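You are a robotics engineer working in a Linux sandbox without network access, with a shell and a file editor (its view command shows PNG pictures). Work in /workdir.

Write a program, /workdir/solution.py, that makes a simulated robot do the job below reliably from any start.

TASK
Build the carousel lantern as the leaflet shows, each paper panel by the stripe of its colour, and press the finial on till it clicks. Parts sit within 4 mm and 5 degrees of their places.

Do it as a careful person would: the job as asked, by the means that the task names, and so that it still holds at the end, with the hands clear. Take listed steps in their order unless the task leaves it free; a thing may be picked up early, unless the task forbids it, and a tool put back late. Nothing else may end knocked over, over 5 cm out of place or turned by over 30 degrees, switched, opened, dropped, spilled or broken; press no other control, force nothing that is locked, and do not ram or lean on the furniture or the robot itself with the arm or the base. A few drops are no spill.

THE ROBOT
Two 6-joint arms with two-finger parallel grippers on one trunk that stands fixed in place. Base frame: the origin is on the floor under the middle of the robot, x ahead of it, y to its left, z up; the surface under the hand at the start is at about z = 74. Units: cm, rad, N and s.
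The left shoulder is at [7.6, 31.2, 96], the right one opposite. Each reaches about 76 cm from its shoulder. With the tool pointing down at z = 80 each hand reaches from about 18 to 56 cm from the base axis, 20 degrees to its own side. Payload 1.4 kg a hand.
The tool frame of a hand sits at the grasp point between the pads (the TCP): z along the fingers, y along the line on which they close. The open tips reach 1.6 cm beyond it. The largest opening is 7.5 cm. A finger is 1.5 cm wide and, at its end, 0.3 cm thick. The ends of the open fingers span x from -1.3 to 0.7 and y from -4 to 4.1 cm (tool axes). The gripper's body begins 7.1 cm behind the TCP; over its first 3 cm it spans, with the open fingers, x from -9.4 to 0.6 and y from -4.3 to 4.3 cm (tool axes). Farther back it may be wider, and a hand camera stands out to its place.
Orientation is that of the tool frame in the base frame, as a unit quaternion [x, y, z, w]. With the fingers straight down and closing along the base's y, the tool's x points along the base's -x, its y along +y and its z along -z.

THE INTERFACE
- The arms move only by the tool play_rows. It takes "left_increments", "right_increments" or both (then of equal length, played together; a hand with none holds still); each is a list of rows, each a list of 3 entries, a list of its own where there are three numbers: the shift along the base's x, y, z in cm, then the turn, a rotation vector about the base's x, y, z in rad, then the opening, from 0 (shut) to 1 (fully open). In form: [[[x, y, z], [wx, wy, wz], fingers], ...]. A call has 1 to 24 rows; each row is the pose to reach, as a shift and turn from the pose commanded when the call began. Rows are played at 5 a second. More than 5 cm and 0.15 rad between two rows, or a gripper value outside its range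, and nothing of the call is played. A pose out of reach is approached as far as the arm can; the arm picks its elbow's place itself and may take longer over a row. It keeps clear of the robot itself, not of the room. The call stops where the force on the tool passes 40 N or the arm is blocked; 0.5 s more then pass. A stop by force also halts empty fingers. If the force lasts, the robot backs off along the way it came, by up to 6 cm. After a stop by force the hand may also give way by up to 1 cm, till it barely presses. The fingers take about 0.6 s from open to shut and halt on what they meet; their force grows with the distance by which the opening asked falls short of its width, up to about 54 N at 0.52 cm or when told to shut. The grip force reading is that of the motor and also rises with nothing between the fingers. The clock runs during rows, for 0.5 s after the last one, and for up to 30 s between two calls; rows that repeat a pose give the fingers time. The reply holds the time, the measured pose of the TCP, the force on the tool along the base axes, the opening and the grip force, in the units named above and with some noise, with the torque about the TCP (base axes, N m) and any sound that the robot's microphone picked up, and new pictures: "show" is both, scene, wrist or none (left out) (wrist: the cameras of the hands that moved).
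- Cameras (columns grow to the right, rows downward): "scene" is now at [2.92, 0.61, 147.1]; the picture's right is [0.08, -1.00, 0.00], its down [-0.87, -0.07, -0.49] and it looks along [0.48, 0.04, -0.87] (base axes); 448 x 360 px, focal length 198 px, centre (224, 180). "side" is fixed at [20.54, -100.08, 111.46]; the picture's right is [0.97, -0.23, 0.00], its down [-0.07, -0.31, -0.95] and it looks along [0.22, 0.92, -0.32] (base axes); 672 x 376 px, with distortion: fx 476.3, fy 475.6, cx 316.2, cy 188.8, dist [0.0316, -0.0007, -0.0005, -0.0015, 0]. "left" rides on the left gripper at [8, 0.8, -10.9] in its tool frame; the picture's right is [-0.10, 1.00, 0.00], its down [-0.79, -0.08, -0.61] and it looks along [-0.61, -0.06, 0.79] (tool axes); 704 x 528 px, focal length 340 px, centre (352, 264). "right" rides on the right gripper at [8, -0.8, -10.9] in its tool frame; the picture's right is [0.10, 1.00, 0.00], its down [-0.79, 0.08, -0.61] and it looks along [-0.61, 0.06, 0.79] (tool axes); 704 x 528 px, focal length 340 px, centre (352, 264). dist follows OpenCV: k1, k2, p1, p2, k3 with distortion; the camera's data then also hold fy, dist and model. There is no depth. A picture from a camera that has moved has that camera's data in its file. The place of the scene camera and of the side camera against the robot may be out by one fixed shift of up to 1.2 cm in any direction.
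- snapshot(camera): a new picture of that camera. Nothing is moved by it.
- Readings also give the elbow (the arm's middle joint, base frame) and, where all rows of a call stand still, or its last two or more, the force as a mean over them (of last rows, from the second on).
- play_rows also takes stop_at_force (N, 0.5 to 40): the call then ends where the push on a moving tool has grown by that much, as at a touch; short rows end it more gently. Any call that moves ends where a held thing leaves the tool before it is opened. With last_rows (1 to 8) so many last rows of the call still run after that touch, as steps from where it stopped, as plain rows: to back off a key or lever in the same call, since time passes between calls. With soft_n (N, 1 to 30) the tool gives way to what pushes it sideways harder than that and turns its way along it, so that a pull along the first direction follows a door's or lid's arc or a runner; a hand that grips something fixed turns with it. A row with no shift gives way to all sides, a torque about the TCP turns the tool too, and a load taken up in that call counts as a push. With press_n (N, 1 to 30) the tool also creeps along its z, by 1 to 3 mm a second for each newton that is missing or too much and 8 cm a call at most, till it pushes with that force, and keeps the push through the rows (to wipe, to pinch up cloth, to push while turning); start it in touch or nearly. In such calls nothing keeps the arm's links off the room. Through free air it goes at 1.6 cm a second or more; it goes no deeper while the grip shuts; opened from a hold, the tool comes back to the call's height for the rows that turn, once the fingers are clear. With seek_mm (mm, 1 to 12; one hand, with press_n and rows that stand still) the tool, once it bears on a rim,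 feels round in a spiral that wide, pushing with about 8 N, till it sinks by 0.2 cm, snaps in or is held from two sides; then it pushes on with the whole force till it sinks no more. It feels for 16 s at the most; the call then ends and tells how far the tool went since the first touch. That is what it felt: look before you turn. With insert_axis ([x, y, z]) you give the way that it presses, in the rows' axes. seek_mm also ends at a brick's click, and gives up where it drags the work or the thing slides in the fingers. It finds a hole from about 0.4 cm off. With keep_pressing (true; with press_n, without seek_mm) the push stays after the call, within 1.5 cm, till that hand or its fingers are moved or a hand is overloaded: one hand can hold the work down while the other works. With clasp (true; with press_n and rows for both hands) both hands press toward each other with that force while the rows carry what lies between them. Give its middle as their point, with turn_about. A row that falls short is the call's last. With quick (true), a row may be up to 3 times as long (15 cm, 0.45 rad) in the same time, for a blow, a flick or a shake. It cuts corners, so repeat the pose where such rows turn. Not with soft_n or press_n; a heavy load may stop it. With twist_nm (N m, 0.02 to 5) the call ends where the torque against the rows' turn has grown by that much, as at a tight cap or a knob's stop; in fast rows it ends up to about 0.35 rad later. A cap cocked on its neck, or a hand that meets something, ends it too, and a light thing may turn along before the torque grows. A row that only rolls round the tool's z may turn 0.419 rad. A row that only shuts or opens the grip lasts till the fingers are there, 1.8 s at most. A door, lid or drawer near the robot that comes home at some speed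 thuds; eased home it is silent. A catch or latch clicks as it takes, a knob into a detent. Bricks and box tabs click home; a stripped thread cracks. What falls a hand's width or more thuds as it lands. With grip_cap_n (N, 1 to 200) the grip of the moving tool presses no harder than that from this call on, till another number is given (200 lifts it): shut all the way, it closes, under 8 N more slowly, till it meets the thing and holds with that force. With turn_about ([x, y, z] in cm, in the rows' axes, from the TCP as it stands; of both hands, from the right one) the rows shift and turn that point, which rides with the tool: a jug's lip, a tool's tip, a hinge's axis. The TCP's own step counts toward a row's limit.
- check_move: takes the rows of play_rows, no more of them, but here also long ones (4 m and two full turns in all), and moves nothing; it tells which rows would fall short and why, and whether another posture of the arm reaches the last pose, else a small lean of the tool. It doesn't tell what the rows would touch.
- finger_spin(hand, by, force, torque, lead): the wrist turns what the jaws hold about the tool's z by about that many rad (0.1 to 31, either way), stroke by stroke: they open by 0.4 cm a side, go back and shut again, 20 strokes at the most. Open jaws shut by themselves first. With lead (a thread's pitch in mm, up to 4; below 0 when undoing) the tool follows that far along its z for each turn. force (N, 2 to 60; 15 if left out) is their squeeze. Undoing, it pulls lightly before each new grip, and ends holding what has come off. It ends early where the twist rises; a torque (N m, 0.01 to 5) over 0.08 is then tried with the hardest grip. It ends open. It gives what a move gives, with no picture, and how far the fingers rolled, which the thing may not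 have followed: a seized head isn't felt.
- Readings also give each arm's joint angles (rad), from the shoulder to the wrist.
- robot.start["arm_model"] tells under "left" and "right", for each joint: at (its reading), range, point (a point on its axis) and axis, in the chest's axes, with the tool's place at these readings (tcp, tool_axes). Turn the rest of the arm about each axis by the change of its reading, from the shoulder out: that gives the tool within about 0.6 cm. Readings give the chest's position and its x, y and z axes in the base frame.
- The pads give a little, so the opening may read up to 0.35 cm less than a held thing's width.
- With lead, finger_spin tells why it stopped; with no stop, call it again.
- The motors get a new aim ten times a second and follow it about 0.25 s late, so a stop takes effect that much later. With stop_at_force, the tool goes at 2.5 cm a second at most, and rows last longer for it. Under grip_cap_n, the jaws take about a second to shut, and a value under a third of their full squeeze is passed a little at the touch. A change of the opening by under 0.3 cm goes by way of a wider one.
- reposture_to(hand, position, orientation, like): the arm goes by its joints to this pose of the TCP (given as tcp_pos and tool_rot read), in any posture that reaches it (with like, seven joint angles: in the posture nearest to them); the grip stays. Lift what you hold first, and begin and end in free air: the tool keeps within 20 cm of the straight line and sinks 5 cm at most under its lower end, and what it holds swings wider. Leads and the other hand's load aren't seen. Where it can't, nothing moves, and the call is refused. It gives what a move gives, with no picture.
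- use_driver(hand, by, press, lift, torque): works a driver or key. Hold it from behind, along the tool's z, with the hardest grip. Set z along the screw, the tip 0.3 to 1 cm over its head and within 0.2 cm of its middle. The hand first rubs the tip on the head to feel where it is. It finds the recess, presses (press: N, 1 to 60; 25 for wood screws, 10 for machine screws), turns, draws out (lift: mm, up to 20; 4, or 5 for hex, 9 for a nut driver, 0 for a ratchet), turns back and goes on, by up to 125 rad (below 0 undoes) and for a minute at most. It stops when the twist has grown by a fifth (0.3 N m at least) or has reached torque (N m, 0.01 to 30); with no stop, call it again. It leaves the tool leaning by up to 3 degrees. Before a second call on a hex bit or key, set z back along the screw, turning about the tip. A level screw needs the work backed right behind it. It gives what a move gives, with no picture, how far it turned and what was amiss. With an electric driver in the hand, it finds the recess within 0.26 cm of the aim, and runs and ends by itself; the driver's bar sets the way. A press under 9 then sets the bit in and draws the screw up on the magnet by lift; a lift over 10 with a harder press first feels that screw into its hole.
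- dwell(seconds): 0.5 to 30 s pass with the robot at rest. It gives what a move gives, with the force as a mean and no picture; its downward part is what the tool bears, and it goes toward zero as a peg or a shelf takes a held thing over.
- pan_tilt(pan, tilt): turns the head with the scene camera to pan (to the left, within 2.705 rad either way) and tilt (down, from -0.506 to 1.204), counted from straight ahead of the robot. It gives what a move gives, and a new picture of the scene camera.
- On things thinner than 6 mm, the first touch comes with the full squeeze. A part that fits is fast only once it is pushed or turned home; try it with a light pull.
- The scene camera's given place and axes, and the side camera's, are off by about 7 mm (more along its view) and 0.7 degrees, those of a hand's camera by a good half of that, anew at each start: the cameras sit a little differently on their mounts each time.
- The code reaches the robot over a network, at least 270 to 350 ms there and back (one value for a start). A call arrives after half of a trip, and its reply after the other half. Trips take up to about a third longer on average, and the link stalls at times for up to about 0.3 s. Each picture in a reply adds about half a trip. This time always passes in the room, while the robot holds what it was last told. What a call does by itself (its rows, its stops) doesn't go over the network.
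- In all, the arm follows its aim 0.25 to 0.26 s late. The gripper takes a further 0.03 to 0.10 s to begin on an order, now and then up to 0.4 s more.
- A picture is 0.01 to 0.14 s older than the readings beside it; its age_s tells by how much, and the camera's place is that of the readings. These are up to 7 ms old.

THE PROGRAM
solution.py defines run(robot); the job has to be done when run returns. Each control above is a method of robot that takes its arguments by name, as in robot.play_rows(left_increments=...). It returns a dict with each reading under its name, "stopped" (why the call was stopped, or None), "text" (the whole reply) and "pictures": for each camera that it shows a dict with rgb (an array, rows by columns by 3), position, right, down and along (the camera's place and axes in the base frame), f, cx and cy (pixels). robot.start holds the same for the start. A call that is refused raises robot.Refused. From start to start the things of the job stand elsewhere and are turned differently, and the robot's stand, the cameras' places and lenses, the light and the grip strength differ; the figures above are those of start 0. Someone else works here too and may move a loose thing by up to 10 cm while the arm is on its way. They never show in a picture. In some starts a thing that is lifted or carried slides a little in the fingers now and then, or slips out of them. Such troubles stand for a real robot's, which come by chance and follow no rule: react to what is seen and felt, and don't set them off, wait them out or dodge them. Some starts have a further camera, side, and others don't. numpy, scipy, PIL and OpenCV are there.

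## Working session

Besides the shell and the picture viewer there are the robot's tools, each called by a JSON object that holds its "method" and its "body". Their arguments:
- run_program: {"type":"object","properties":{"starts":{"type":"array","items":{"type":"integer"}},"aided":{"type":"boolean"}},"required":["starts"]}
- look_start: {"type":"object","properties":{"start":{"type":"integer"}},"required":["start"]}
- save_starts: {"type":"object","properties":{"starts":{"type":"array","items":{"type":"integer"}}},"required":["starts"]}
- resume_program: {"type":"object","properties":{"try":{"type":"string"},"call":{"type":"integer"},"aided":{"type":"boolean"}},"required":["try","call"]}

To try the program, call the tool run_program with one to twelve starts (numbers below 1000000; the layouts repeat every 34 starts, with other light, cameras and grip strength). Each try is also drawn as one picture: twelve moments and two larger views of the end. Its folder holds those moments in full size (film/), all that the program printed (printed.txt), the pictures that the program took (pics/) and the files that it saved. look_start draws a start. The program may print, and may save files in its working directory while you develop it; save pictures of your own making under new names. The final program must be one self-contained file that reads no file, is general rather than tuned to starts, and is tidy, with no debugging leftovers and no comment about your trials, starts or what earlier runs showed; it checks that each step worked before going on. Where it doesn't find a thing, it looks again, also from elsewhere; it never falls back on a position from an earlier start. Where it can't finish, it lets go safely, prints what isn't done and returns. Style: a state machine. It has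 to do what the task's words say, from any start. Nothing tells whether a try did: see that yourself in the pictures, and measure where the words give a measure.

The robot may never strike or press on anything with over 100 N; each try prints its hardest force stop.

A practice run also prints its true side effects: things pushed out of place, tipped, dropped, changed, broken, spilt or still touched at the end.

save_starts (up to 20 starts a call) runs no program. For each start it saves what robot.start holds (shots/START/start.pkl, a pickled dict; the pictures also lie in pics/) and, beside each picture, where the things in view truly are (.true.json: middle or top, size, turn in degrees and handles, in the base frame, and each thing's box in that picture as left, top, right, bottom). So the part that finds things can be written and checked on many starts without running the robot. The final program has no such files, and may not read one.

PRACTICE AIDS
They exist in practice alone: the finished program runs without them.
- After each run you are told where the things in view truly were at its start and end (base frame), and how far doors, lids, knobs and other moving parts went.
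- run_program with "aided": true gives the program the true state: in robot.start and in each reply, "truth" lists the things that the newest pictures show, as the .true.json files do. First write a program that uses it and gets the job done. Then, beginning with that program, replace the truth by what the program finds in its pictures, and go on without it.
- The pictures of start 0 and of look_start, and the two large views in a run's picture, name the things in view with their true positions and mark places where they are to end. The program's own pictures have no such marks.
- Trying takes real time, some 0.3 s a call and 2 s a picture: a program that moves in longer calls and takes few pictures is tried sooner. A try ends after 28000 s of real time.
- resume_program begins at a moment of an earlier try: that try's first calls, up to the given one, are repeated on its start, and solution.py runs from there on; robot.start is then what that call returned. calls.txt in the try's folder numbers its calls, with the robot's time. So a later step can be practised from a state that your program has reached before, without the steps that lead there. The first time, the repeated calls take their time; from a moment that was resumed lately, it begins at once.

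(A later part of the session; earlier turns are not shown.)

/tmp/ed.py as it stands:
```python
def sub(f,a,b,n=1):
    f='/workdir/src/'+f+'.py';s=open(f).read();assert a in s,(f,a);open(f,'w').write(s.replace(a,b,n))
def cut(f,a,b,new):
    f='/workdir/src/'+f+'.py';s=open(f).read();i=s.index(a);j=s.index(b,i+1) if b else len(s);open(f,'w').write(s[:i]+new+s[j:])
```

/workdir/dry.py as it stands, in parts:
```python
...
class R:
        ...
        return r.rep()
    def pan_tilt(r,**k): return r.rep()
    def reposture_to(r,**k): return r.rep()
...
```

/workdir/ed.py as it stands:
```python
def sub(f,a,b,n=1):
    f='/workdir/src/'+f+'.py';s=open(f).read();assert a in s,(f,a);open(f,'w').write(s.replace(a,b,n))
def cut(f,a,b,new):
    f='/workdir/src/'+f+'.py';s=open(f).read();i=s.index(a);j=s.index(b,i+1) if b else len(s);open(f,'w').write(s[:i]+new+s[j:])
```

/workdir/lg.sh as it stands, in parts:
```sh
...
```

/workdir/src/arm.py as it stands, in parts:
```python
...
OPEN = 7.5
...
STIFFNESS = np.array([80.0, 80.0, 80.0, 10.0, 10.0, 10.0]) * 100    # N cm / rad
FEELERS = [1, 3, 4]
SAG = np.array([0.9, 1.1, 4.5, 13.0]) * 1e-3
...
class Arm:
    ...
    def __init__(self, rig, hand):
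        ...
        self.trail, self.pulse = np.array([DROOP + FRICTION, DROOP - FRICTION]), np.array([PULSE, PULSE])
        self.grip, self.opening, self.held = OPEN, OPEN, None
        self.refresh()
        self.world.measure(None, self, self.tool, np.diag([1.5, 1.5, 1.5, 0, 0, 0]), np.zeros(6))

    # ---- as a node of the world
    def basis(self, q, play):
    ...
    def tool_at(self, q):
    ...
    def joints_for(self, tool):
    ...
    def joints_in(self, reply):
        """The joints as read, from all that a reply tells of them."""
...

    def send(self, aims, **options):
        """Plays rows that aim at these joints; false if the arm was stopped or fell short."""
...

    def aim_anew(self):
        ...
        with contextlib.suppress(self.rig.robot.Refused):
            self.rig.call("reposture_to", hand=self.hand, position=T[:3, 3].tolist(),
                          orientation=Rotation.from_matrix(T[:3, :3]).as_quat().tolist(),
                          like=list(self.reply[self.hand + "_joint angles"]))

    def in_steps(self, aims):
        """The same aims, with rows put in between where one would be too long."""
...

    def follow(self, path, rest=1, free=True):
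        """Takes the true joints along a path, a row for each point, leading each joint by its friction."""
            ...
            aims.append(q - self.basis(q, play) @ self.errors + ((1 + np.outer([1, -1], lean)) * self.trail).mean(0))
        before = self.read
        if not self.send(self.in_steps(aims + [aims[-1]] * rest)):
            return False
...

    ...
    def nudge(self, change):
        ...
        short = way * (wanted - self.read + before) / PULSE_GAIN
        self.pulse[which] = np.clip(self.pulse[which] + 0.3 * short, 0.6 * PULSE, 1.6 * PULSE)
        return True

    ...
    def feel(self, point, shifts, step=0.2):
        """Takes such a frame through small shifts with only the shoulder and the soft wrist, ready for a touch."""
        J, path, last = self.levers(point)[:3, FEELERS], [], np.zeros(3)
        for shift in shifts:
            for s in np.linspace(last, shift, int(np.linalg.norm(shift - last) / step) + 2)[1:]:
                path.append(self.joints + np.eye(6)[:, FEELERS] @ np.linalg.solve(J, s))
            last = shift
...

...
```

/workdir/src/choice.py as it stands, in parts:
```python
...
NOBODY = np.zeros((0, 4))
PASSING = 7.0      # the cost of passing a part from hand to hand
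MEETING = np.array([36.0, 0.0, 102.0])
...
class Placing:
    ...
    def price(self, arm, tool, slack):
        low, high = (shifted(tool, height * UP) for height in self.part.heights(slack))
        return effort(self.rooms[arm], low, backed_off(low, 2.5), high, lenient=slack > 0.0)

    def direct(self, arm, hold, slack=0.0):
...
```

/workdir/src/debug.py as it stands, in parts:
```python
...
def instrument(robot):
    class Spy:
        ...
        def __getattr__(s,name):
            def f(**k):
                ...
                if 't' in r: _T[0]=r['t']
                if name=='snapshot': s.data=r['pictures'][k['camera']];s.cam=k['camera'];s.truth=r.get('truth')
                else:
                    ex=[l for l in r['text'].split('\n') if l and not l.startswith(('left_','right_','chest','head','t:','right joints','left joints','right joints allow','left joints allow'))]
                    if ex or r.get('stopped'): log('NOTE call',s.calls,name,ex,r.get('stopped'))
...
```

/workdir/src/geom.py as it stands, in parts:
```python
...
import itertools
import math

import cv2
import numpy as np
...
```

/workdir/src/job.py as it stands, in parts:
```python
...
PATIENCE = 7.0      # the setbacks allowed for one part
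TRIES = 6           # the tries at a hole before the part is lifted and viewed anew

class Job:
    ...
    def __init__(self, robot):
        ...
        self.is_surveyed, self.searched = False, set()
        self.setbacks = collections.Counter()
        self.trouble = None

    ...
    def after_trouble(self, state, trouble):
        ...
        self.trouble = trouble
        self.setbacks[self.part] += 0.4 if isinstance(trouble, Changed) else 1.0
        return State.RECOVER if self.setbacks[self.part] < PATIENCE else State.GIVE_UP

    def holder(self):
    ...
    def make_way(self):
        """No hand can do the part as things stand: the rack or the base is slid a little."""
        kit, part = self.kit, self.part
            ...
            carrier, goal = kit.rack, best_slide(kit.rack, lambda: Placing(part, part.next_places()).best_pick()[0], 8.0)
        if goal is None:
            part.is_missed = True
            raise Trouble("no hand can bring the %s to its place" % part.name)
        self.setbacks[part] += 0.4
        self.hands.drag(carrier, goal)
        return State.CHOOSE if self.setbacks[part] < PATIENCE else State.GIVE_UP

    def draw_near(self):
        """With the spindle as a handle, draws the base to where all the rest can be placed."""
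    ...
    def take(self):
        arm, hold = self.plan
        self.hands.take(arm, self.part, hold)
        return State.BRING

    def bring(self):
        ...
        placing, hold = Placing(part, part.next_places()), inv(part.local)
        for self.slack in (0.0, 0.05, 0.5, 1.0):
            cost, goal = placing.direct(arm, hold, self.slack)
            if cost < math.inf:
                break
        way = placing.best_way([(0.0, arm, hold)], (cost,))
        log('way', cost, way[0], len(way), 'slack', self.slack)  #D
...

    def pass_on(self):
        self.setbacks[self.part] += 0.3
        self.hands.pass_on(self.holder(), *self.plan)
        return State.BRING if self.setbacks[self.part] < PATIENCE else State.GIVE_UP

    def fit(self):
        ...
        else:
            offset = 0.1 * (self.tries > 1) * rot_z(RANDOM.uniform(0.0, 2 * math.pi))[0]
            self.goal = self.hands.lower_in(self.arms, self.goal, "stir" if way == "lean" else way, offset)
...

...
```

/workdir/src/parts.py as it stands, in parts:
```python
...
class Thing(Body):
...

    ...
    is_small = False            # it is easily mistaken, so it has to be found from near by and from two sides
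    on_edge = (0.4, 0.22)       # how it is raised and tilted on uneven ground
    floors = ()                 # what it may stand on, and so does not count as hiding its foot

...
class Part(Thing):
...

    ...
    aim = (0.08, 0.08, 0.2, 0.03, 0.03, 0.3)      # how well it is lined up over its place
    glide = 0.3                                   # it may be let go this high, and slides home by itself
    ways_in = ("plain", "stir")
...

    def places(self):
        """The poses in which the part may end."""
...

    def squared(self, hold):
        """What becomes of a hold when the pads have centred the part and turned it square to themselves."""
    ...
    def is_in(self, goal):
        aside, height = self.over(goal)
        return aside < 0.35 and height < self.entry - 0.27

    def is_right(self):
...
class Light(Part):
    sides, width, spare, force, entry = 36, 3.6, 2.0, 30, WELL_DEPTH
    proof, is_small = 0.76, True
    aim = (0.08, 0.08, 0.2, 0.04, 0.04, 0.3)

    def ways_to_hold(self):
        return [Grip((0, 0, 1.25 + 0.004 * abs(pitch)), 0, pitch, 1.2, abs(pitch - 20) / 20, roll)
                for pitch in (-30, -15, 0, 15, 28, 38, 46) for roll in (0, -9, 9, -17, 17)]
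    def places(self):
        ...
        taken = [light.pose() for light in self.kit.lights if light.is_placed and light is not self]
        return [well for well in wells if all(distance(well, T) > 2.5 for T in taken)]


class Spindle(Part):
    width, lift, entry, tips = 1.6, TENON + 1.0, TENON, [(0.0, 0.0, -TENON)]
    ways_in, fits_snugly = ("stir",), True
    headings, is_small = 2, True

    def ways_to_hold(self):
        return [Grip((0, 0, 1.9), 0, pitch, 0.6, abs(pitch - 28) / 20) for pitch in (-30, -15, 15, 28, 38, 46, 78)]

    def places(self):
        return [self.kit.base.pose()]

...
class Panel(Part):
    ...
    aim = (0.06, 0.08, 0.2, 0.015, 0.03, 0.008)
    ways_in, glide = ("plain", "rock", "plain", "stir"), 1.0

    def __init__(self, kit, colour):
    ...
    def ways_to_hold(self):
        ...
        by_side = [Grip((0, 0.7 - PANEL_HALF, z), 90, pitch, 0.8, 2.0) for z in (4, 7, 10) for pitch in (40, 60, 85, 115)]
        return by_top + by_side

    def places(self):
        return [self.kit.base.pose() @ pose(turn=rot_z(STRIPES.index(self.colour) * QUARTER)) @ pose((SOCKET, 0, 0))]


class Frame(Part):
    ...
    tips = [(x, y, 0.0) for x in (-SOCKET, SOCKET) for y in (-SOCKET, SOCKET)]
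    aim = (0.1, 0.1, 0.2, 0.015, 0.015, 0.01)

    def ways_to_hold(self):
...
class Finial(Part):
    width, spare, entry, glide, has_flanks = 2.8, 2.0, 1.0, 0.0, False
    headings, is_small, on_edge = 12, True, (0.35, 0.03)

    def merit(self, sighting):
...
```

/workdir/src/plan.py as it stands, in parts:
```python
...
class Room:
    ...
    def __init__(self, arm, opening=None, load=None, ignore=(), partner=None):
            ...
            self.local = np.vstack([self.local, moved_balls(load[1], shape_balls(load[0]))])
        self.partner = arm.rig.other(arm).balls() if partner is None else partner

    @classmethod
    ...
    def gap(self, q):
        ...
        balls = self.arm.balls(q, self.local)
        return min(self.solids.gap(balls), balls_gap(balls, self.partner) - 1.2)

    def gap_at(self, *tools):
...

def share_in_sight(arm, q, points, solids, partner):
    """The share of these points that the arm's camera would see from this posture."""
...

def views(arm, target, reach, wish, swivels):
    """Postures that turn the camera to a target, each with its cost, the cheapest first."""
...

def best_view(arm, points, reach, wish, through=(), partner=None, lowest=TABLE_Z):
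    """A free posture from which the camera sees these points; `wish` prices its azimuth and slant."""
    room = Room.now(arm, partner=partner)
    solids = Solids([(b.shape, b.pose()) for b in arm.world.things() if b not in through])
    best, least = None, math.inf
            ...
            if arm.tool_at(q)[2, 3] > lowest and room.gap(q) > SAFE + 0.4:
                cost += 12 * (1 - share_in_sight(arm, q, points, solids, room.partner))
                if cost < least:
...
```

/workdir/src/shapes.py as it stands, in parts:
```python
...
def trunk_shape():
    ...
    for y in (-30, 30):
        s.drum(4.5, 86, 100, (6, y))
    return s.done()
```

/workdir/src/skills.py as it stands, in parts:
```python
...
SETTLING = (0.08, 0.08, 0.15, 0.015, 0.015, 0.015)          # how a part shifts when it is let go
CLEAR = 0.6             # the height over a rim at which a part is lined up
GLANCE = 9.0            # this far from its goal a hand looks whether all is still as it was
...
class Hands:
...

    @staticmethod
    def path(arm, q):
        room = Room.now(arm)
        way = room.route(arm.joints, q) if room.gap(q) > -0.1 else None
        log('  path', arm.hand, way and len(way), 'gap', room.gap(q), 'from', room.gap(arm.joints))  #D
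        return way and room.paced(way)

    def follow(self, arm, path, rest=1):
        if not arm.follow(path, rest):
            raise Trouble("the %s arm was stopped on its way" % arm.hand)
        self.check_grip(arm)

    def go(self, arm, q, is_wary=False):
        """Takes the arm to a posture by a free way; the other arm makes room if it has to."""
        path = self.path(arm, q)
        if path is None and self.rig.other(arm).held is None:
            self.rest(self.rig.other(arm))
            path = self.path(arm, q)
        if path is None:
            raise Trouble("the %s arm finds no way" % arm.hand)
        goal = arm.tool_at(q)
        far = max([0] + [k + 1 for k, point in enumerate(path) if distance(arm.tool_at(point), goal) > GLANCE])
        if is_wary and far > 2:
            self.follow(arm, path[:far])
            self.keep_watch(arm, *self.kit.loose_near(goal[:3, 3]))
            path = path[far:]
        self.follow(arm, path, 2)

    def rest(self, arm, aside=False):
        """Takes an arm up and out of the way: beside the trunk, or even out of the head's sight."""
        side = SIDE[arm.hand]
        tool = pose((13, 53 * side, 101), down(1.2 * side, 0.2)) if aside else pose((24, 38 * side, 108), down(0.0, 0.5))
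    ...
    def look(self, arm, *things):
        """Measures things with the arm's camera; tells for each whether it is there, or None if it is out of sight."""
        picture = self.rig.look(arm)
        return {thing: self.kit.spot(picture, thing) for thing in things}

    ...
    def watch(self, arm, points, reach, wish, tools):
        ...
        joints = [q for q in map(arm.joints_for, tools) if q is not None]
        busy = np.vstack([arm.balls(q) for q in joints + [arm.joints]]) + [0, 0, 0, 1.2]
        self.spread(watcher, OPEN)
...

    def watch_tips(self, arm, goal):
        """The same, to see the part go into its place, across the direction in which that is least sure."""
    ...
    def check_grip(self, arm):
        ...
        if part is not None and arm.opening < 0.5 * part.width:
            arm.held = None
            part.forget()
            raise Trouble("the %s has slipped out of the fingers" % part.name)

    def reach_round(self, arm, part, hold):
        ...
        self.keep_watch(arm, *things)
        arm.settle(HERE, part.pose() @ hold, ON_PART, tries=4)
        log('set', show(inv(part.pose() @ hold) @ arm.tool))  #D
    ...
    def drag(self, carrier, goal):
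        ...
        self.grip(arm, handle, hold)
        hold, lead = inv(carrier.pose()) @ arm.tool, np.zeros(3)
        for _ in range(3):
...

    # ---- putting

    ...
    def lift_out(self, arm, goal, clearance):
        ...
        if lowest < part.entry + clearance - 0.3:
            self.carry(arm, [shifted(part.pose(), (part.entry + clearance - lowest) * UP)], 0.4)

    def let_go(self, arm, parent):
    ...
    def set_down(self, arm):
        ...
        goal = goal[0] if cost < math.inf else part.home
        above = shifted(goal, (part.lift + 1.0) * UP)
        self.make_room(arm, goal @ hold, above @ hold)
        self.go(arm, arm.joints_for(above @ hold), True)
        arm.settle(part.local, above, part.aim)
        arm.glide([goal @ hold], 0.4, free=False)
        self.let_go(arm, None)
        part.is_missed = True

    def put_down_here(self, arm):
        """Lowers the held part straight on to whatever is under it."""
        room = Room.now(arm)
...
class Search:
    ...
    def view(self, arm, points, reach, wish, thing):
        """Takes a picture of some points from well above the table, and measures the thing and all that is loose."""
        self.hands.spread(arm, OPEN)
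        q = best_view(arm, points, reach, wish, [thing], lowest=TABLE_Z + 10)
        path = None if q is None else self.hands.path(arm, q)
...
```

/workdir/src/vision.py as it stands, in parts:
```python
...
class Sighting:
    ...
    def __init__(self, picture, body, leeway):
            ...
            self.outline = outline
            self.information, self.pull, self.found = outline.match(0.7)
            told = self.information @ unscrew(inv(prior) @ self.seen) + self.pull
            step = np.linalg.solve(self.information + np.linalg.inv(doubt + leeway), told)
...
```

```bash
cd /workdir && cat > /tmp/e1.py <<'E'
exec(open('/workdir/ed.py').read())
sub('geom','import math\n','import math\nimport re\n')
sub('shapes','s.drum(4.5, 86, 100, (6, y))','s.drum(6.5, 86, 100, (6, y))')
# ---- arm
sub('arm','''        self.grip, self.opening, self.held = OPEN, OPEN, None
''','''        self.grip, self.opening, self.held = OPEN, OPEN, None
        self.is_adrift = False      # the robot's aim is not quite known
        self.barred = []            # postures that the robot refuses, each with the other arm's if that is why
''')
cut('arm','    def send(self, aims, **options):','    def in_steps','''    def rows(self, aims):
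        """The argument of a call whose rows aim at these joints."""
        start = forward(self.hand, self.aim)
        poses = [forward(self.hand, q) for q in aims]
        return {self.hand + "_increments": [[(T[:3, 3] - start[:3, 3]).tolist(), rotvec(T[:3, :3] @ start[:3, :3].T).tolist(),
                                             self.grip / OPEN] for T in poses]}

    def send(self, aims, **options):
        """Plays rows that aim at these joints; false if the arm was stopped or fell short."""
        for k in range(0, len(aims), 24):
            self.reply = self.rig.call("play_rows", **self.rows(aims[k:k + 24]), **options)
            self.aim = aims[k:k + 24][-1].copy()
            if self.reply["stopped"] or "out of reach" in self.reply["text"]:
                self.note(self.joints_in(self.reply))
                self.aim, self.lean = self.read.copy(), np.zeros(6)
                self.is_adrift = not self.reply["stopped"]
                self.aim_anew()
                return False
        return True

    def aim_anew(self):
        """After a move that fell short, this sets the robot's aim to what it is thought to be."""
        T = forward(self.hand, self.aim)
        with contextlib.suppress(self.rig.robot.Refused):
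            if self.is_adrift:
                self.rig.call("reposture_to", hand=self.hand, position=T[:3, 3].tolist(),
                              orientation=Rotation.from_matrix(T[:3, :3]).as_quat().tolist(),
                              like=list(self.reply[self.hand + "_joint angles"]))
                self.note(self.joints_in(self.rig.reply))
                self.is_adrift = False

    def may_follow(self, path):
        """Asks the robot whether the arm would meet the robot itself on a path; such a posture is then barred."""
        some = np.unique(np.linspace(0, len(path) - 1, 24).round().astype(int))
        aims = np.clip(self.lead(path)[0], JOINT_LOW + 0.003, JOINT_HIGH - 0.003)[some]
        with contextlib.suppress(self.rig.robot.Refused):
            clash = re.search(r"row (\\d+): the arm would meet the (\\w+)", self.rig.robot.check_move(**self.rows(aims))["text"])
            if clash:
                log('BARRED', clash[0], len(some))  #D
                theirs = self.rig.other(self).joints if clash[2] == "other" else None
                self.barred.append((path[some[min(int(clash[1]), len(some)) - 1]], theirs))
                return False
        return True

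''')
cut('arm','    def follow(self, path, rest=1, free=True):','        before = self.read\n','''    def lead(self, path):
        """Aims that take the true joints along a path, each joint led by its friction.

        Also gives, for the path's end, each joint's play, the way it goes, and how far it has gone that way.
        """
        aims, last, play, lean = [], self.joints, self.play, self.lean
        edge, stretch = last, np.zeros(6)
        for q in path:
            going = np.abs(q - edge) > 0.0015
            way = np.where(going, np.sign(q - edge), lean)
            stretch = np.where(way == lean, stretch, 0.0) + np.abs(q - last)
            edge, play, lean, last = np.where(going, q, edge), np.where(going, way, play), way, q
            aims.append(q - self.basis(q, play) @ self.errors + ((1 + np.outer([1, -1], lean)) * self.trail).mean(0))
        return aims, play, lean, stretch

    def follow(self, path, rest=1, free=True):
        """Takes the true joints along a path, a row for each point; where it is free, their friction is learnt."""
        aims, play, self.lean, stretch = self.lead(path)
''')
sub('arm','''        """Takes such a frame through small shifts with only the shoulder and the soft wrist, ready for a touch."""
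        J, path, last = self.levers(point)[:3, FEELERS], [], np.zeros(3)
''','''        """Takes such a frame through small shifts, mostly with the shoulder and the soft wrist, ready for a touch."""
        J, path, last = self.levers(point)[:3], [], np.zeros(3)
        steer = (J * FEELERS).T @ np.linalg.inv((J * FEELERS) @ J.T)
''')
sub('arm','self.joints + np.eye(6)[:, FEELERS] @ np.linalg.solve(J, s)','self.joints + steer @ s')
sub('arm','FEELERS = [1, 3, 4]','FEELERS = np.array([0.005, 1.0, 0.005, 1.0, 1.0, 0.005])           # how readily a joint is used for a touch')
sub('arm','self.pulse[which] + 0.3 * short','self.pulse[which] + 0.4 * short')
sub('arm','''                self.rig.call("reposture_to", hand=self.hand, position=T[:3, 3].tolist(),
                              orientation=Rotation.from_matrix(T[:3, :3]).as_quat().tolist(),
                              like=list(self.reply[self.hand + "_joint angles"]))
                self.note(self.joints_in(self.rig.reply))
''','''                self.rig.call("reposture_to", hand=self.hand, position=T[:3, 3].tolist(),
                              orientation=Rotation.from_matrix(T[:3, :3]).as_quat().tolist(),
                              like=list(self.reply[self.hand + "_joint angles"]))
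''')
# ---- plan
sub('plan','''        self.partner = arm.rig.other(arm).balls() if partner is None else partner
''','''        second = arm.rig.other(arm)
        self.partner = second.balls() if partner is None else partner
        self.barred = [q for q, theirs in arm.barred
                       if theirs is None or (len(self.partner) and self.span(theirs, second.joints) < 8.0)]
''')
sub('plan','''        return min(self.solids.gap(balls), balls_gap(balls, self.partner) - 1.2)
''','''        return min(self.solids.gap(balls), balls_gap(balls, self.partner) - 1.2,
                   *(0.2 * self.span(q, barred) - 1.0 for barred in self.barred))
''')
cut('plan','def share_in_sight','def views','''def blindness(arm, q, points, solids, partner):
    """A cost for those of the points that the arm's camera would not see from this posture."""
    camera = arm.tool_at(q) @ arm.camera.local
    seen, eye = apply(inv(camera), points), camera[:3, 3]
    balls = np.vstack([arm.balls(q), partner])
    balls = balls[np.linalg.norm(balls[:, :3] - eye, axis=1) > balls[:, 3] + 2.5]
    unframed = (np.abs(seen[:, :2]) > seen[:, 2:] * [0.95, 0.7]).any(1)
    return float(np.mean(12 * (unframed | balls_hide(balls, points, eye, 0.4) | solids.hide(points, eye, 0.0)) + 8 * unframed))


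''')
sub('plan','''def best_view(arm, points, reach, wish, through=(), partner=None, lowest=TABLE_Z):
    """A free posture from which the camera sees these points; `wish` prices its azimuth and slant."""
    room = Room.now(arm, partner=partner)
''','''def best_view(arm, points, reach, wish, through=(), busy=None, lowest=TABLE_Z):
    """A free posture from which the camera sees these points; `wish` prices its azimuth and slant.

    The other arm may be `busy` in more balls than it fills now.
    """
    room = Room.now(arm, partner=None if busy is None else busy + [0, 0, 0, 1.2])
''')
sub('plan','cost += 12 * (1 - share_in_sight(arm, q, points, solids, room.partner))','cost += blindness(arm, q, points, solids, room.partner if busy is None else busy)')
# ---- skills
cut('skills','    @staticmethod\n    def path(arm, q):','    def go(self','''    @staticmethod
    def path(arm, q):
        """A free path to a posture, which the robot does not refuse; None if there is none."""
        for _ in range(4):
            room = Room.now(arm)
            way = room.route(arm.joints, q) if room.gap(q) > -0.1 else None
            log('  path', arm.hand, way and len(way), 'gap', room.gap(q), 'from', room.gap(arm.joints))  #D
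            path = way and room.paced(way)
            if path is None or arm.may_follow(path):
                return path
        return None

    def follow(self, arm, path, rest=1):
        if not arm.follow(path, rest):
            raise Trouble("the %s arm was stopped on its way" % arm.hand)
        arm.aim_anew()
        self.check_grip(arm)

    def take_view(self, arm, *wishes, **options):
        """Takes the arm's camera to the best view that it can get to; false if there is none."""
        self.spread(arm, OPEN)
        for _ in range(3):
            bars, q = len(arm.barred), best_view(arm, *wishes, **options)
            path = None if q is None else self.path(arm, q)
            if path is not None:
                self.follow(arm, path, 2)
            if path is not None or len(arm.barred) == bars:
                break
        return path is not None

''')
cut('skills','        busy = np.vstack([arm.balls(q) for q in joints + [arm.joints]])','    def watch_tips','''        if self.take_view(watcher, points, reach, wish, [arm.held], np.vstack([arm.balls(q) for q in joints + [arm.joints]])):
            return [watcher]
        log('NO WATCH')  #D
        self.make_room(arm, *tools)
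        return []

''')
cut('skills','        self.hands.spread(arm, OPEN)\n        q = best_view','        picture = self.rig.look(arm)\n        loose','''        if not self.hands.take_view(arm, points, reach, wish, [thing], lowest=TABLE_Z + 10):
            return None, None
''')
sub('skills','ON_PART, tries=4)','ON_PART, tries=6)')
cut('skills','        hold, lead = inv(carrier.pose()) @ arm.tool, np.zeros(3)','    # ---- putting','''        aim = shifted(goal @ inv(carrier.pose()) @ arm.tool, -0.3 * UP)
        for _ in range(3):
            start, tool = carrier.pose(), arm.tool
            has_gone = arm.glide([aim], 0.4, free=False)
            pivot = pose([*arm.tool[:2, 3], tool[2, 3]], rot_z(yaw_of(arm.tool @ inv(tool))))
            carrier.local = pivot @ pose(-tool[:3, 3]) @ start
            self.world.loosen(carrier, SWINGING, pivot)
            self.look(arm, carrier)
            carrier.slid = carrier.pose() @ inv(start) @ carrier.slid
            aim = shifted(aim, (goal - carrier.pose())[:3, 3])
            log('dragged', carrier.name, show(inv(goal) @ carrier.pose()), np.array(arm.reply[arm.hand + '_contact_force']))  #D
            if not has_gone or distance(carrier.pose(), goal) < 0.6 or distance(aim, arm.tool) > 5.0:
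                break
        arm.relax()
        arm.fingers(handle.width + handle.spare)
        self.withdraw(arm)
        self.world.loosen(carrier, 0.6 * SWINGING, pivot)
        self.look(arm, carrier)
        self.world.loosen(carrier, 0.6 * SWINGING, pivot)
        carrier.is_missed = True

''')
sub('skills','CLEAR = 0.6  ','SWINGING = np.array([0.3, 0.3, 0.003, 1e-4, 1e-4, 0.06])    # how a thing strays when it is dragged by a handle\nCLEAR = 0.6  ')
sub('skills','''            self.carry(arm, [shifted(part.pose(), (part.entry + clearance - lowest) * UP)], 0.4)
''','''            rises = (part.entry + share * clearance - lowest for share in (1.0, 0.6, 0.3))
            goals = [shifted(part.pose(), rise * UP) for rise in rises]
            self.carry(arm, [next((T for T in goals if arm.line([T @ inv(part.local)], 0.4)), goals[0])], 0.4)
''')
sub('skills','''        above = shifted(goal, (part.lift + 1.0) * UP)
        self.make_room(arm, goal @ hold, above @ hold)
        self.go(arm, arm.joints_for(above @ hold), True)
        arm.settle(part.local, above, part.aim)
        arm.glide([goal @ hold], 0.4, free=False)
        self.let_go(arm, None)
        part.is_missed = True
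''','''        above = shifted(goal, (part.lift + 1.0) * UP)
        self.make_room(arm, goal @ hold, above @ hold)
        if Room.now(arm).gap_at(above @ hold) < -0.1:
            self.put_down_here(arm)
            return
        self.go(arm, arm.joints_for(above @ hold), True)
        arm.settle(part.local, above, part.aim)
        arm.glide([goal @ hold], 0.4, free=False)
        self.let_go(arm, None)
''')
sub('skills','''        arm.held = None
        self.world.loosen(part, SETTLING)
''','''        arm.held, part.is_missed = None, parent is None
        self.world.loosen(part, SETTLING)
''')
# ---- choice / job
sub('choice','PASSING = 7.0 ','PASSING = 5.0 ')
sub('choice','''        return effort(self.rooms[arm], low, backed_off(low, 2.5), high, lenient=slack > 0.0)
''','''        return effort(self.rooms[arm], low, backed_off(low, 2.5), high, lenient=slack > 0.0) + self.part.awkwardness(tool)
''')
sub('job','''        for self.slack in (0.0, 0.05, 0.5, 1.0):
''','''        for self.slack, risk in SLACKS:
''')
sub('job','way = placing.best_way([(0.0, arm, hold)], (cost,))','way = placing.best_way([(0.0, arm, hold)], (cost + risk + 4.0 * self.failures,))')
sub('job','TRIES = 6  ','SLACKS = ((0.0, 0.0), (0.05, 2.0), (0.5, 8.0), (1.0, 12.0))      # how far a placing is skimped, and the cost of that\nTRIES = 6  ')
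sub('job','''        self.setbacks = collections.Counter()
''','''        self.setbacks, self.failures = collections.Counter(), 0      # for each part, and in the present hold
''')
sub('job','''        self.setbacks[self.part] += 0.4 if isinstance(trouble, Changed) else 1.0
''','''        self.setbacks[self.part] += 0.4 if isinstance(trouble, Changed) else 1.0
        self.failures += state in (State.FIT, State.SEAT, State.CLICK) and not isinstance(trouble, Changed)
''')
sub('job','''        self.hands.take(arm, self.part, hold)
''','''        self.failures = 0
        self.hands.take(arm, self.part, hold)
''')
sub('job','''        self.hands.pass_on(self.holder(), *self.plan)
''','''        self.hands.pass_on(self.holder(), *self.plan)
        self.failures = 0
''')
sub('job','offset = 0.1 * (self.tries > 1)','offset = 0.15 * (self.tries > 1)')
# ---- parts
sub('parts','''    def squared(self, hold):''','''    def awkwardness(self, tool):
        """A cost for putting it in with the tool in this pose."""
        return 0.0

    def squared(self, hold):''')
sub('parts','''        return by_top + by_side
''','''        return by_top + by_side

    def awkwardness(self, tool):
        return max(0.0, math.acos(max(-1.0, min(1.0, -tool[2, 2]))) / DEGREE - 52.0) / 3.0
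''')
sub('parts','''"stir"), 1.0
''','''"stir"), 1.5
''')
sub('parts','Grip((0, 0, 1.25 + 0.004 * abs(pitch)), 0, pitch','Grip((0.006 * pitch, 0, 1.25 + 0.004 * abs(pitch)), 0, pitch')
sub('parts','''        return [well for well in wells if all(distance(well, T) > 2.5 for T in taken)]
''','''        return [well for well in wells if all(distance(well, T) > 2.5 for T in taken)]

    def is_entering(self):
        """Whether it is held so near to a well that the well's rim may be taken for its own."""
        return isinstance(self.parent, Arm) and min(distance(well, self.pose()) for well in self.places()) < self.entry + 1.0

    def leeway(self):
        near, far = super().leeway()
        return near, far * (not self.is_entering())

    def regain(self, picture):
        return not self.is_entering() and super().regain(picture)
''')
sub('parts','    proof, is_small = 0.76, True\n','    proof, is_small, trust = 0.76, True, 0.3\n')
sub('parts','    headings, is_small, on_edge = 12, True, (0.35, 0.03)\n','    headings, is_small, on_edge, trust = 12, True, (0.35, 0.03), 0.5\n')
sub('parts','''    on_edge = (0.4, 0.22) ''','''    trust = 1.0                 # the weight of what its outline tells
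    on_edge = (0.4, 0.22) ''')
sub('vision','''            self.information, self.pull, self.found = outline.match(0.7)
''','''            information, pull, self.found = outline.match(0.7)
            self.information, self.pull = body.trust * information, body.trust * pull
''')
sub('parts','''        return aside < 0.35 and height < self.entry - 0.27
''','''        return aside < self.play and height < self.entry - self.bite
''')
sub('parts','''    glide = 0.3   ''','''    play, bite = 0.35, 0.27                       # it is in with its tips within this play, and this deep
    glide = 0.3   ''')
sub('parts','''    aim = (0.1, 0.1, 0.2, 0.015, 0.015, 0.01)
''','''    aim, play = (0.1, 0.1, 0.2, 0.015, 0.015, 0.01), 0.5
''')
sub('parts','width, spare, entry, glide, has_flanks = 2.8, 2.0, 1.0, 0.0, False','width, spare, entry, glide, bite, has_flanks = 2.8, 2.0, 1.0, 0.0, 0.2, False')
E
python /tmp/e1.py && sed -i 's/    def pan_tilt(r,\*\*k)/    def check_move(r,**k): return dict(text="")\n    def pan_tilt(r,**k)/' dry.py && sed -i "s/if name=='snapshot': s.data/if name=='check_move':\n                    if 'every row' not in r['text']: log('CHECKED',r['text'][:200])\n                elif name=='snapshot': s.data/" src/debug.py && sed -i "s/not l.startswith(('left_'/not l.startswith(('stops so far','left_'/" src/debug.py && B=015 ./lg.sh 24 2300 2500 | grep -v nudge | grep "FIT\|SEAT\|TROUBLE" | cut -c1-170 | head -20; grep -n "def frame_shape" -A22 src/shapes.py
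```

```text
2425 TROUBLE Trouble('the finial is not found')
273:def frame_shape():
274-    """The origin is in the middle of its underside."""
275-    s, top = Shape(), FRAME_THICKNESS
276-    for _ in s.quarters():
277-        s.box((5.9, -8.4, 0), (8.4, 8.4, top))
278-        s.box((0, -0.9, 0), (5.9, 0.9, top))
279-        for z, rise in ((0, 1), (top, -1)):
280-            s.line((8.4, -8.4, z), (8.4, 8.4, z), (-1, 0, rise), "sheen")
281-            s.square(0.9, 5.9, 0.9, 5.9, z, "sheen", -1)
282-            s.ring(0.43, z, "sheen", (SOCKET, SOCKET), -1)
283-        s.patch([7.2], [-7.8, -5, -2.5, 0, 2.5, 5], [top], "sheen")
284-        s.patch([2.2, 4.2], [0], [top], "sheen")
285-        s.patch([2.6, 4.2], [2.6, 4.2], [top], "sheen", -0.7)
286-        s.patch([10], [-7, -2.5, 2.5, 7], [0.4], "sheen", -0.7)
287-    s.turned([(0.39, top), (0.39, top + 0.85), (0.29, top + 1.0), (0, top + 1.0)], "bamboo")
288-    return s.done()
289-
290-
291-def finial_shape():
292-    s = Shape()
293-    s.turned([(0, 0), (1.0, 0), (1.0, 1.1), (1.39, 1.58), (1.39, 2.47), (0.19, 4.0), (0, 4.0)], "gold")
294-    s.ring(0.19, 4.0, "any")
295-    for radius, z, count in ((0.85, 0.2, 9), (0.85, 0.9, 6), (1.2, 1.7, 9), (1.15, 2.4, 9), (0.6, 3.1, 6), (0.1, 3.75, 3)):
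```

```bash
cd /workdir && export OMP_NUM_THREADS=1 OPENBLAS_NUM_THREADS=1; cat t10.py | head -40; (timeout 560 python dry.py 11 & timeout 560 python dry.py 24; wait); grep -h "way\|pick\|dragged\|slide" /tmp/dry/log11.txt | grep -v "slide" | cut -c1-100 | tail -42
```

```text
import tt
exec(open('off.py').read())
if sys.argv[1]=='v': del sys.argv[1]
else: log=lambda *a:None
for s in map(int,sys.argv[1:]):
    t0=time.time();rig=Rig(Stub(pickle.load(open(f'shots/{s}/start.pkl','rb'))));kit=kit_from_truth(rig,tt.things(s));w=rig.world;out=[];b0=kit.base.pose()[:2,3].round();r0=kit.rack.pose()[:2,3].round()
    def slide(c,h,e):
        t1=time.time();G=best_slide(c,h,e)
        if G is not None:
            hd=best_handle(c,G);out.append('<%s %s by %s %s%.0f %.0fs>'%(c.name,(G[:2,3]-c.pose()[:2,3]).round(1),hd[2].name,hd[1].hand[0],hd[0],time.time()-t1));c.local=G
        else: out.append('<%.0f %.0fs>'%(h(),time.time()-t1))
        return G is not None
    while kit.next_parts():
        t1=time.time()
        for again in (0,1):
            for p in sorted(kit.next_parts(),key=lambda p:p.pose()[0,3]):
                pl=p.next_places();P=Placing(p,pl);b=P.best_pick()
                if b[0]<math.inf: break
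            if b[0]<math.inf or again or not slide(kit.rack,lambda:Placing(p,pl).best_pick()[0],8.0): break
        out.append(p.name[:2]+':'+('%s%.0f%s'%(b[1].hand[0],b[0],'' if P.direct(b[1],p.squared(b[2]))[0]<9 else 'H') if b[0]<math.inf else 'NO')+('(%.0fs)'%(time.time()-t1) if time.time()-t1>3 else ''));p.parent=None;p.local=pl[0];w.attach(p,kit.base);kit.fix(p)
        if p is kit.spindle: slide(kit.base,lambda:hardest_placing(kit),5.0)
    print(s,b0,r0,' '.join(out),'%.0fs'%(time.time()-t0),flush=True)
The lantern is built and the finial has clicked.
11 sim 913 calls 302 pics 318 cpu 182 passes 2 drags 0 nowatch 0 []
  59 pick tea light 1 2.65 right
  81 way 0.94 0.94 1 slack 0.00
 117 pick tea light 2 4.15 left
 131 way 0.32 0.32 1 slack 0.00
 165 pick spindle 0.07 left
 181 way 0.06 0.06 1 slack 0.00
 209 pick carousel 0.00 right
 227 way 0.00 0.00 1 slack 0.00
 260 pick post 1 18.49 left
 281 way inf 14.71 5 slack 1.00
 317 way 2.08 2.08 1 slack 0.00
 352 pick post 2 2.28 right
 375 way 0.00 0.00 1 slack 0.00
 405 pick post 3 2.28 right
 424 way 0.00 0.00 1 slack 0.00
 469 pick post 4 1.78 left
 484 way 0.00 0.00 1 slack 0.00
 512 pick green panel 2.00 right
 534 way 1.00 1.00 1 slack 0.00
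 578 pick red panel 2.74 left
 597 way 0.55 0.55 1 slack 0.00
 645 pick blue panel 3.20 left
 661 way 0.01 0.01 1 slack 0.00
 703 pick yellow panel 16.47 right
 724 way 9.15 13.11 5 slack 1.00
 753 way 6.23 6.23 1 slack 0.00
 802 pick top frame 0.47 right
 816 way 0.00 0.00 1 slack 0.00
 852 pick finial 0.25 right
 868 way 0.00 0.00 1 slack 0.00
```

```bash
cd /workdir && grep -h "slide" /tmp/dry/log11.txt | head -20; echo; grep -h "way\|pick\|dragged\|TROUBLE\|==" /tmp/dry/log24.txt | cut -c1-100 | grep -v "FIT\|SEAT\|RELEASE\|CHECK" | tail -40; grep -c slide /tmp/dry/log24.txt
```

```text
 117 == MAKE_WAY tea light 1 cpu 437.66
 117 TROUBLE Trouble('no hand can bring the tea light 1 to its place')
 117 == GIVE_UP tea light 1 cpu 504.40
 117 == CHOOSE None cpu 504.41
 117 pick spindle 0.91 right
 117 == TAKE spindle cpu 504.56
 137 == BRING spindle cpu 505.45
 137 way 0.03 0.03 1 slack 0.00
 169 == DRAW_NEAR spindle cpu 517.59
 183 dragged base mm[-0.0 -0.1 0.0] deg[0.0 0.0 -0.1] [0 0 0]
 188 == CHOOSE spindle cpu 520.34
 188 == FIND carousel cpu 520.34
 199 == CHOOSE carousel cpu 521.28
 199 pick carousel 0.00 right
 199 == TAKE carousel cpu 521.57
 216 == BRING carousel cpu 521.81
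 216 way 0.00 0.00 1 slack 0.00
 244 == CHOOSE carousel cpu 533.87
 244 pick post 1 15.95 left
 244 == TAKE post 1 cpu 535.08
 262 == BRING post 1 cpu 535.56
 262 way inf 15.72 5 slack 1.00
 262 == PASS_ON post 1 cpu 536.33
 290 == BRING post 1 cpu 538.93
 290 way 0.72 0.72 1 slack 0.00
 323 == CHOOSE post 1 cpu 541.03
 323 pick post 2 2.76 right
 323 == TAKE post 2 cpu 541.33
 351 == BRING post 2 cpu 541.94
 351 way 0.00 0.00 1 slack 0.00
 382 == CHOOSE post 2 cpu 547.75
 382 pick post 3 2.78 right
 382 == TAKE post 3 cpu 547.98
 404 == BRING post 3 cpu 548.58
 404 way 0.00 0.00 1 slack 0.00
 438 == CHOOSE post 3 cpu 554.91
 438 pick post 4 1.78 left
 438 == TAKE post 4 cpu 555.13
 453 == BRING post 4 cpu 555.30
 453 way 0.00 0.00 1 slack 0.00
241
```

```bash
cd /workdir && export OMP_NUM_THREADS=1 OPENBLAS_NUM_THREADS=1; grep -v "slide.*inf" /tmp/dry/log24.txt | sed -n 1,400p | grep -v "PIC\|path" | cut -c1-120 | sed -n 1,40p; grep "pick\|dragged" runs/015_start24/log.txt | head; python - <<'E'
import sys;sys.path.insert(0,'/workdir')
import tt
for s in (24,22,21,13):
    T=tt.things(s);print(s,{k:v for k,v in (T.items() if isinstance(T,dict) else []) if 'light' in k} if isinstance(T,dict) else [(t['name'],t.get('middle')) for t in T if 'light' in t['name'] or 'base' in t['name'] or 'rack' in t['name']])
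E
```

```text
   0 == SURVEY None cpu 0.60
  50 == CHOOSE None cpu 7.10
  50 pick tea light 2 2.49 left
  50 == TAKE tea light 2 cpu 7.89
  64 set mm[0.1 -0.0 0.0] deg[0.0 -0.0 0.0]
  66 grip tea light 2 3.55 0.10
  69 held mm[0.1 0.0 0.0] deg[0.0 -0.0 0.0]
  69 == BRING tea light 2 cpu 8.31
  69 way 1.00 1.00 1 slack 0.00
  84 == FIT tea light 2 cpu 17.04
  87   vague 12.39
  90   vague again 12.39
  90   lined [-0.1  0.   0.1] [-0. -0.  0.]
  93 >> FIT plain tea light 2 mm[0.9 -0.3 -8.8] deg[-0.3 -0.7 -0.1] [ 0.1 -0.3]
  93 == SEAT tea light 2 cpu 25.33
  96 >> SEAT tea light 2 mm[-0.0 -0.1 -2.1] deg[0.0 0.0 -0.0] 0.01 -0.21 [0 0 0]
  96 == RELEASE tea light 2 cpu 25.40
 101 == CHECK tea light 2 cpu 25.41
 101 >> CHECK tea light 2 [True, True] mm[-0.1 -0.1 -2.1] deg[0.1 0.1 0.0]
 101 == CHOOSE tea light 2 cpu 25.49
 101 pick tea light 1 inf []
 101 == MAKE_WAY tea light 1 cpu 25.68
 101 TROUBLE Trouble('no hand can bring the tea light 1 to its place')
 101 == RECOVER tea light 1 cpu 93.84
 101 == CHOOSE tea light 1 cpu 93.84
 101 == FIND tea light 1 cpu 93.84
 101 find tea light 1 [69.7 19.7 74.9]
 107 == CHOOSE tea light 1 cpu 97.37
 107 pick tea light 1 inf []
 107 == MAKE_WAY tea light 1 cpu 97.52
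 107 TROUBLE Trouble('no hand can bring the tea light 1 to its place')
 107 == RECOVER tea light 1 cpu 159.35
 107 == CHOOSE tea light 1 cpu 159.35
 107 == FIND tea light 1 cpu 159.35
 107 find tea light 1 [69.7 19.7 74.9]
 109 == CHOOSE tea light 1 cpu 163.45
 109 pick tea light 1 inf []
 109 == MAKE_WAY tea light 1 cpu 163.63
 109 TROUBLE Trouble('no hand can bring the tea light 1 to its place')
 109 == RECOVER tea light 1 cpu 227.28
 390 pick tea light 1 2.36 left
 462 pick tea light 2 inf []
 499 dragged rack mm[23.1 1.2 -0.0] deg[0.0 0.0 -3.8] [10.  -4.2 -2.8]
 503 dragged rack mm[-5.1 -6.8 -0.0] deg[0.0 0.0 1.0] [ 8.8 -3.6 -1.6]
 506 dragged rack mm[-2.6 -4.0 -0.0] deg[0.0 0.0 0.7] [ 6.2 -4.9 -2.5]
 513 pick tea light 2 7.94 left
 603 pick spindle 0.55 right
 616 pick spindle 0.55 right
 694 dragged base mm[26.1 8.0 0.0] deg[0.0 -0.0 -0.5] [11.1 -0.2 -2.1]
 699 dragged base mm[-1.3 -1.4 0.0] deg[0.0 -0.0 -1.5] [ 9.6  0.1 -3.9]
24 [('lantern base', None), ('tea light', None), ('tea light', None)]
22 [('lantern base', None), ('tea light', None), ('tea light', None)]
21 [('lantern base', None), ('tea light', None), ('tea light', None)]
13 [('lantern base', None), ('tea light', None), ('tea light', None)]
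```

```bash
cd /workdir && export OMP_NUM_THREADS=1 OPENBLAS_NUM_THREADS=1; cat > /tmp/e2.py <<'E'
exec(open('/workdir/ed.py').read())
cut('parts','        return [Grip((0.006 * pitch','    def places','''        return [Grip((0.005 * pitch, 0, 1.25 + 0.004 * abs(pitch)), 0, pitch, 1.2, abs(pitch - 20) / 20 + 2 * (pitch > 50), roll)
                for pitch in (-30, -15, 0, 15, 28, 38, 46, 52) for roll in (0, -9, 9, -17, 17)]

''')
sub('job','''        if goal is None:
            part.is_missed = True
            raise Trouble("no hand can bring the %s to its place" % part.name)
''','''        if goal is None:
            starts = [] if part.is_stowed else picks(part)
            if not starts:
                part.is_missed = True
                raise Trouble("no hand can bring the %s to its place" % part.name)
            self.plan = starts[0][1:3]
            return State.TAKE
''')
sub('job','"""No hand can do the part as things stand: the rack or the base is slid a little."""','"""No hand can do the part as things stand: the rack or the base is slid a little, or the part is laid nearer."""')
E
python /tmp/e2.py; (timeout 570 python t10.py 24 22 21 13 8 25 26 27 28 > /tmp/a.txt & timeout 570 python t10.py 29 30 31 32 33 11 15 7 14 18 > /tmp/b.txt; wait); cat /tmp/a.txt /tmp/b.txt
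```

```text
24 [ 53. -17.] [52. 14.] te:l2 <rack [-4.  0.] by spindle l3 5s> te:l5(6s) sp:r1 <base [-4.  0.] by spindle r3 2s> ca:r0 po:l18H po:r2 po:r2 po:l2 gr:r4 re:r3 bl:l9 <rack [-6.  0.] by rack's bar l3 12s> ye:r10(13s) to:r0 fi:r0 27s
22 [49. -5.] [46. 24.] te:l1(5s) te:l9 sp:l0 <base [-6.  0.] by spindle r3 4s> ca:r0 po:l16H po:l2 po:l3 po:l2 gr:r10 re:l1 bl:l2 <rack [-4.   7.5] by rack's bar l3 21s> ye:l8(22s) to:r1 fi:r0 36s
21 [33. -2.] [36. 30.] te:l2 <rack [2. 5.] by spindle l3 8s> te:l4(9s) sp:l0 <2 1s> ca:r0 po:l2 po:l2 po:l2 po:l2 gr:l0 re:l0 bl:l1 ye:l8H to:r0 fi:r1 17s
13 [45. -3.] [52. 30.] te:r2(4s) te:l2 sp:l0 <1 1s> ca:r0 po:l14H po:l3 po:l5 po:l2 gr:l9H re:l1 bl:l3 <rack [-4.  5.] by rack's bar l3 2s> ye:l4 to:r1 fi:r1 11s
8 [ 52. -10.] [52. 20.] te:r1(5s) te:l4 sp:l1 <inf 1s> ca:r1 po:r20H po:r2 po:r3 po:l2 re:r10H bl:l20H <rack [-8. 10.] by rack's bar l3 12s> ye:l10H(13s) <inf 4s> gr:NO(4s) to:r1 fi:r1 30s
25 [44. -8.] [42. 24.] te:l3 te:r1(3s) sp:l0 <3 1s> ca:r0 po:l15H po:l2 po:r5 po:l2 gr:r9 re:l2 bl:l2 ye:l11H to:r0 fi:r0 12s
26 [48. -4.] [52. 30.] te:r1(5s) <rack [-6.   2.5] by spindle l3 9s> te:l5(10s) sp:l0 <base [-4.  0.] by spindle r3 2s> ca:r0 po:l15H po:l2 po:l2 po:l2 gr:l9 re:l1 bl:l1 ye:l6 to:r0 fi:r0 22s
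27 [ 33. -10.] [42. 20.] te:l3 te:l2 sp:l1 <2 0s> ca:r0 po:r11 po:l2 po:r2 po:l2 gr:r2 re:l2 bl:l3 ye:l2 to:r0 fi:r1 8s
28 [ 45. -12.] [46. 20.] te:r1(4s) te:r3 sp:l1 <base [-4.  0.] by spindle r3 4s> ca:r0 po:r9 po:l2 po:r6 po:l2 gr:r3 re:r14H bl:l13H <rack [-4.   2.5] by rack's bar l3 4s> ye:l4(4s) to:r0 fi:r0 19s
29 [ 47. -16.] [46. 14.] te:r1(7s) <rack [-2.  0.] by spindle l3 4s> te:l3(5s) sp:r0 <base [-2.  0.] by spindle r3 1s> ca:r0 po:r5 po:r2 po:r2 po:l2 gr:r5 re:r2 bl:l3 ye:l15H to:r0 fi:r1 17s
30 [55. -3.] [52. 30.] te:r1(5s) te:l1(4s) sp:l1 <base [-8.  0.] by spindle r3 4s> ca:r0 po:l14H po:r5 po:l5 po:l2 gr:l10H re:l1 bl:l3 <rack [-6.   2.5] by rack's bar l3 3s> ye:l4(3s) to:r1 fi:r1 20s
31 [49. -7.] [46. 24.] te:l1(3s) te:r1(5s) sp:l1 <base [-6.  0.] by spindle r3 5s> ca:r0 po:l16H po:l2 po:l3 po:l2 gr:l2 re:l10H bl:l12H <rack [-2.   2.5] by rack's bar l3 2s> ye:l3 to:r0 fi:r1 21s
32 [ 42. -10.] [42. 20.] te:l2(3s) te:r2(4s) sp:l0 <2 1s> ca:r0 po:l17H po:r2 po:r2 po:l2 gr:r4 re:l2 bl:l2 ye:l15H to:r0 fi:r0 13s
33 [44. -6.] [46. 24.] te:l1(7s) te:l4 sp:l0 <2 0s> ca:r0 po:l17H po:l2 po:l4 po:l2 gr:r10H re:l1 bl:l2 <rack [-4.  5.] by rack's bar l3 20s> ye:l9H(21s) to:r0 fi:r0 33s
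11 [ 43. -10.] [42. 20.] te:r3 te:l4 sp:l0 <2 0s> ca:r0 po:l17H po:r2 po:r2 po:l2 gr:r2 re:l3 bl:l2 ye:l17H to:r0 fi:r0 9s
15 [50. -6.] [46. 24.] te:r1(4s) te:r1(4s) sp:l0 <base [-6.  0.] by spindle r3 3s> ca:r0 po:l16H po:l2 po:l3 po:l2 gr:r8 re:l1 bl:l2 <rack [-4.   7.5] by rack's bar l3 21s> ye:l7(21s) to:r0 fi:r2 37s
7 [ 46. -18.] [46. 14.] te:r1(4s) te:l2 sp:r1 <base [-4.   2.5] by spindle r3 3s> ca:r0 po:r5 po:r2 po:r2 po:l2 gr:r4 re:l2 bl:l3 ye:r17H to:r1 fi:r0 12s
14 [50. -2.] [47. 30.] te:r1(6s) <rack [-4.   7.5] by spindle l3 10s> te:l4(11s) sp:l0 <base [-4.  0.] by spindle r3 3s> ca:r0 po:l6 po:l2 po:l4 po:l2 gr:l1 re:l4 bl:l6 ye:l1 to:r1 fi:r1 24s
18 [49. -8.] [46. 24.] te:r1(6s) te:r1(4s) sp:l1 <5 1s> ca:r0 po:l16H po:r3 po:l3 po:l2 gr:r9 re:l6 bl:l3 <rack [-4.   2.5] by rack's bar l3 21s> ye:l10H(21s) to:r1 fi:r3 36s
```

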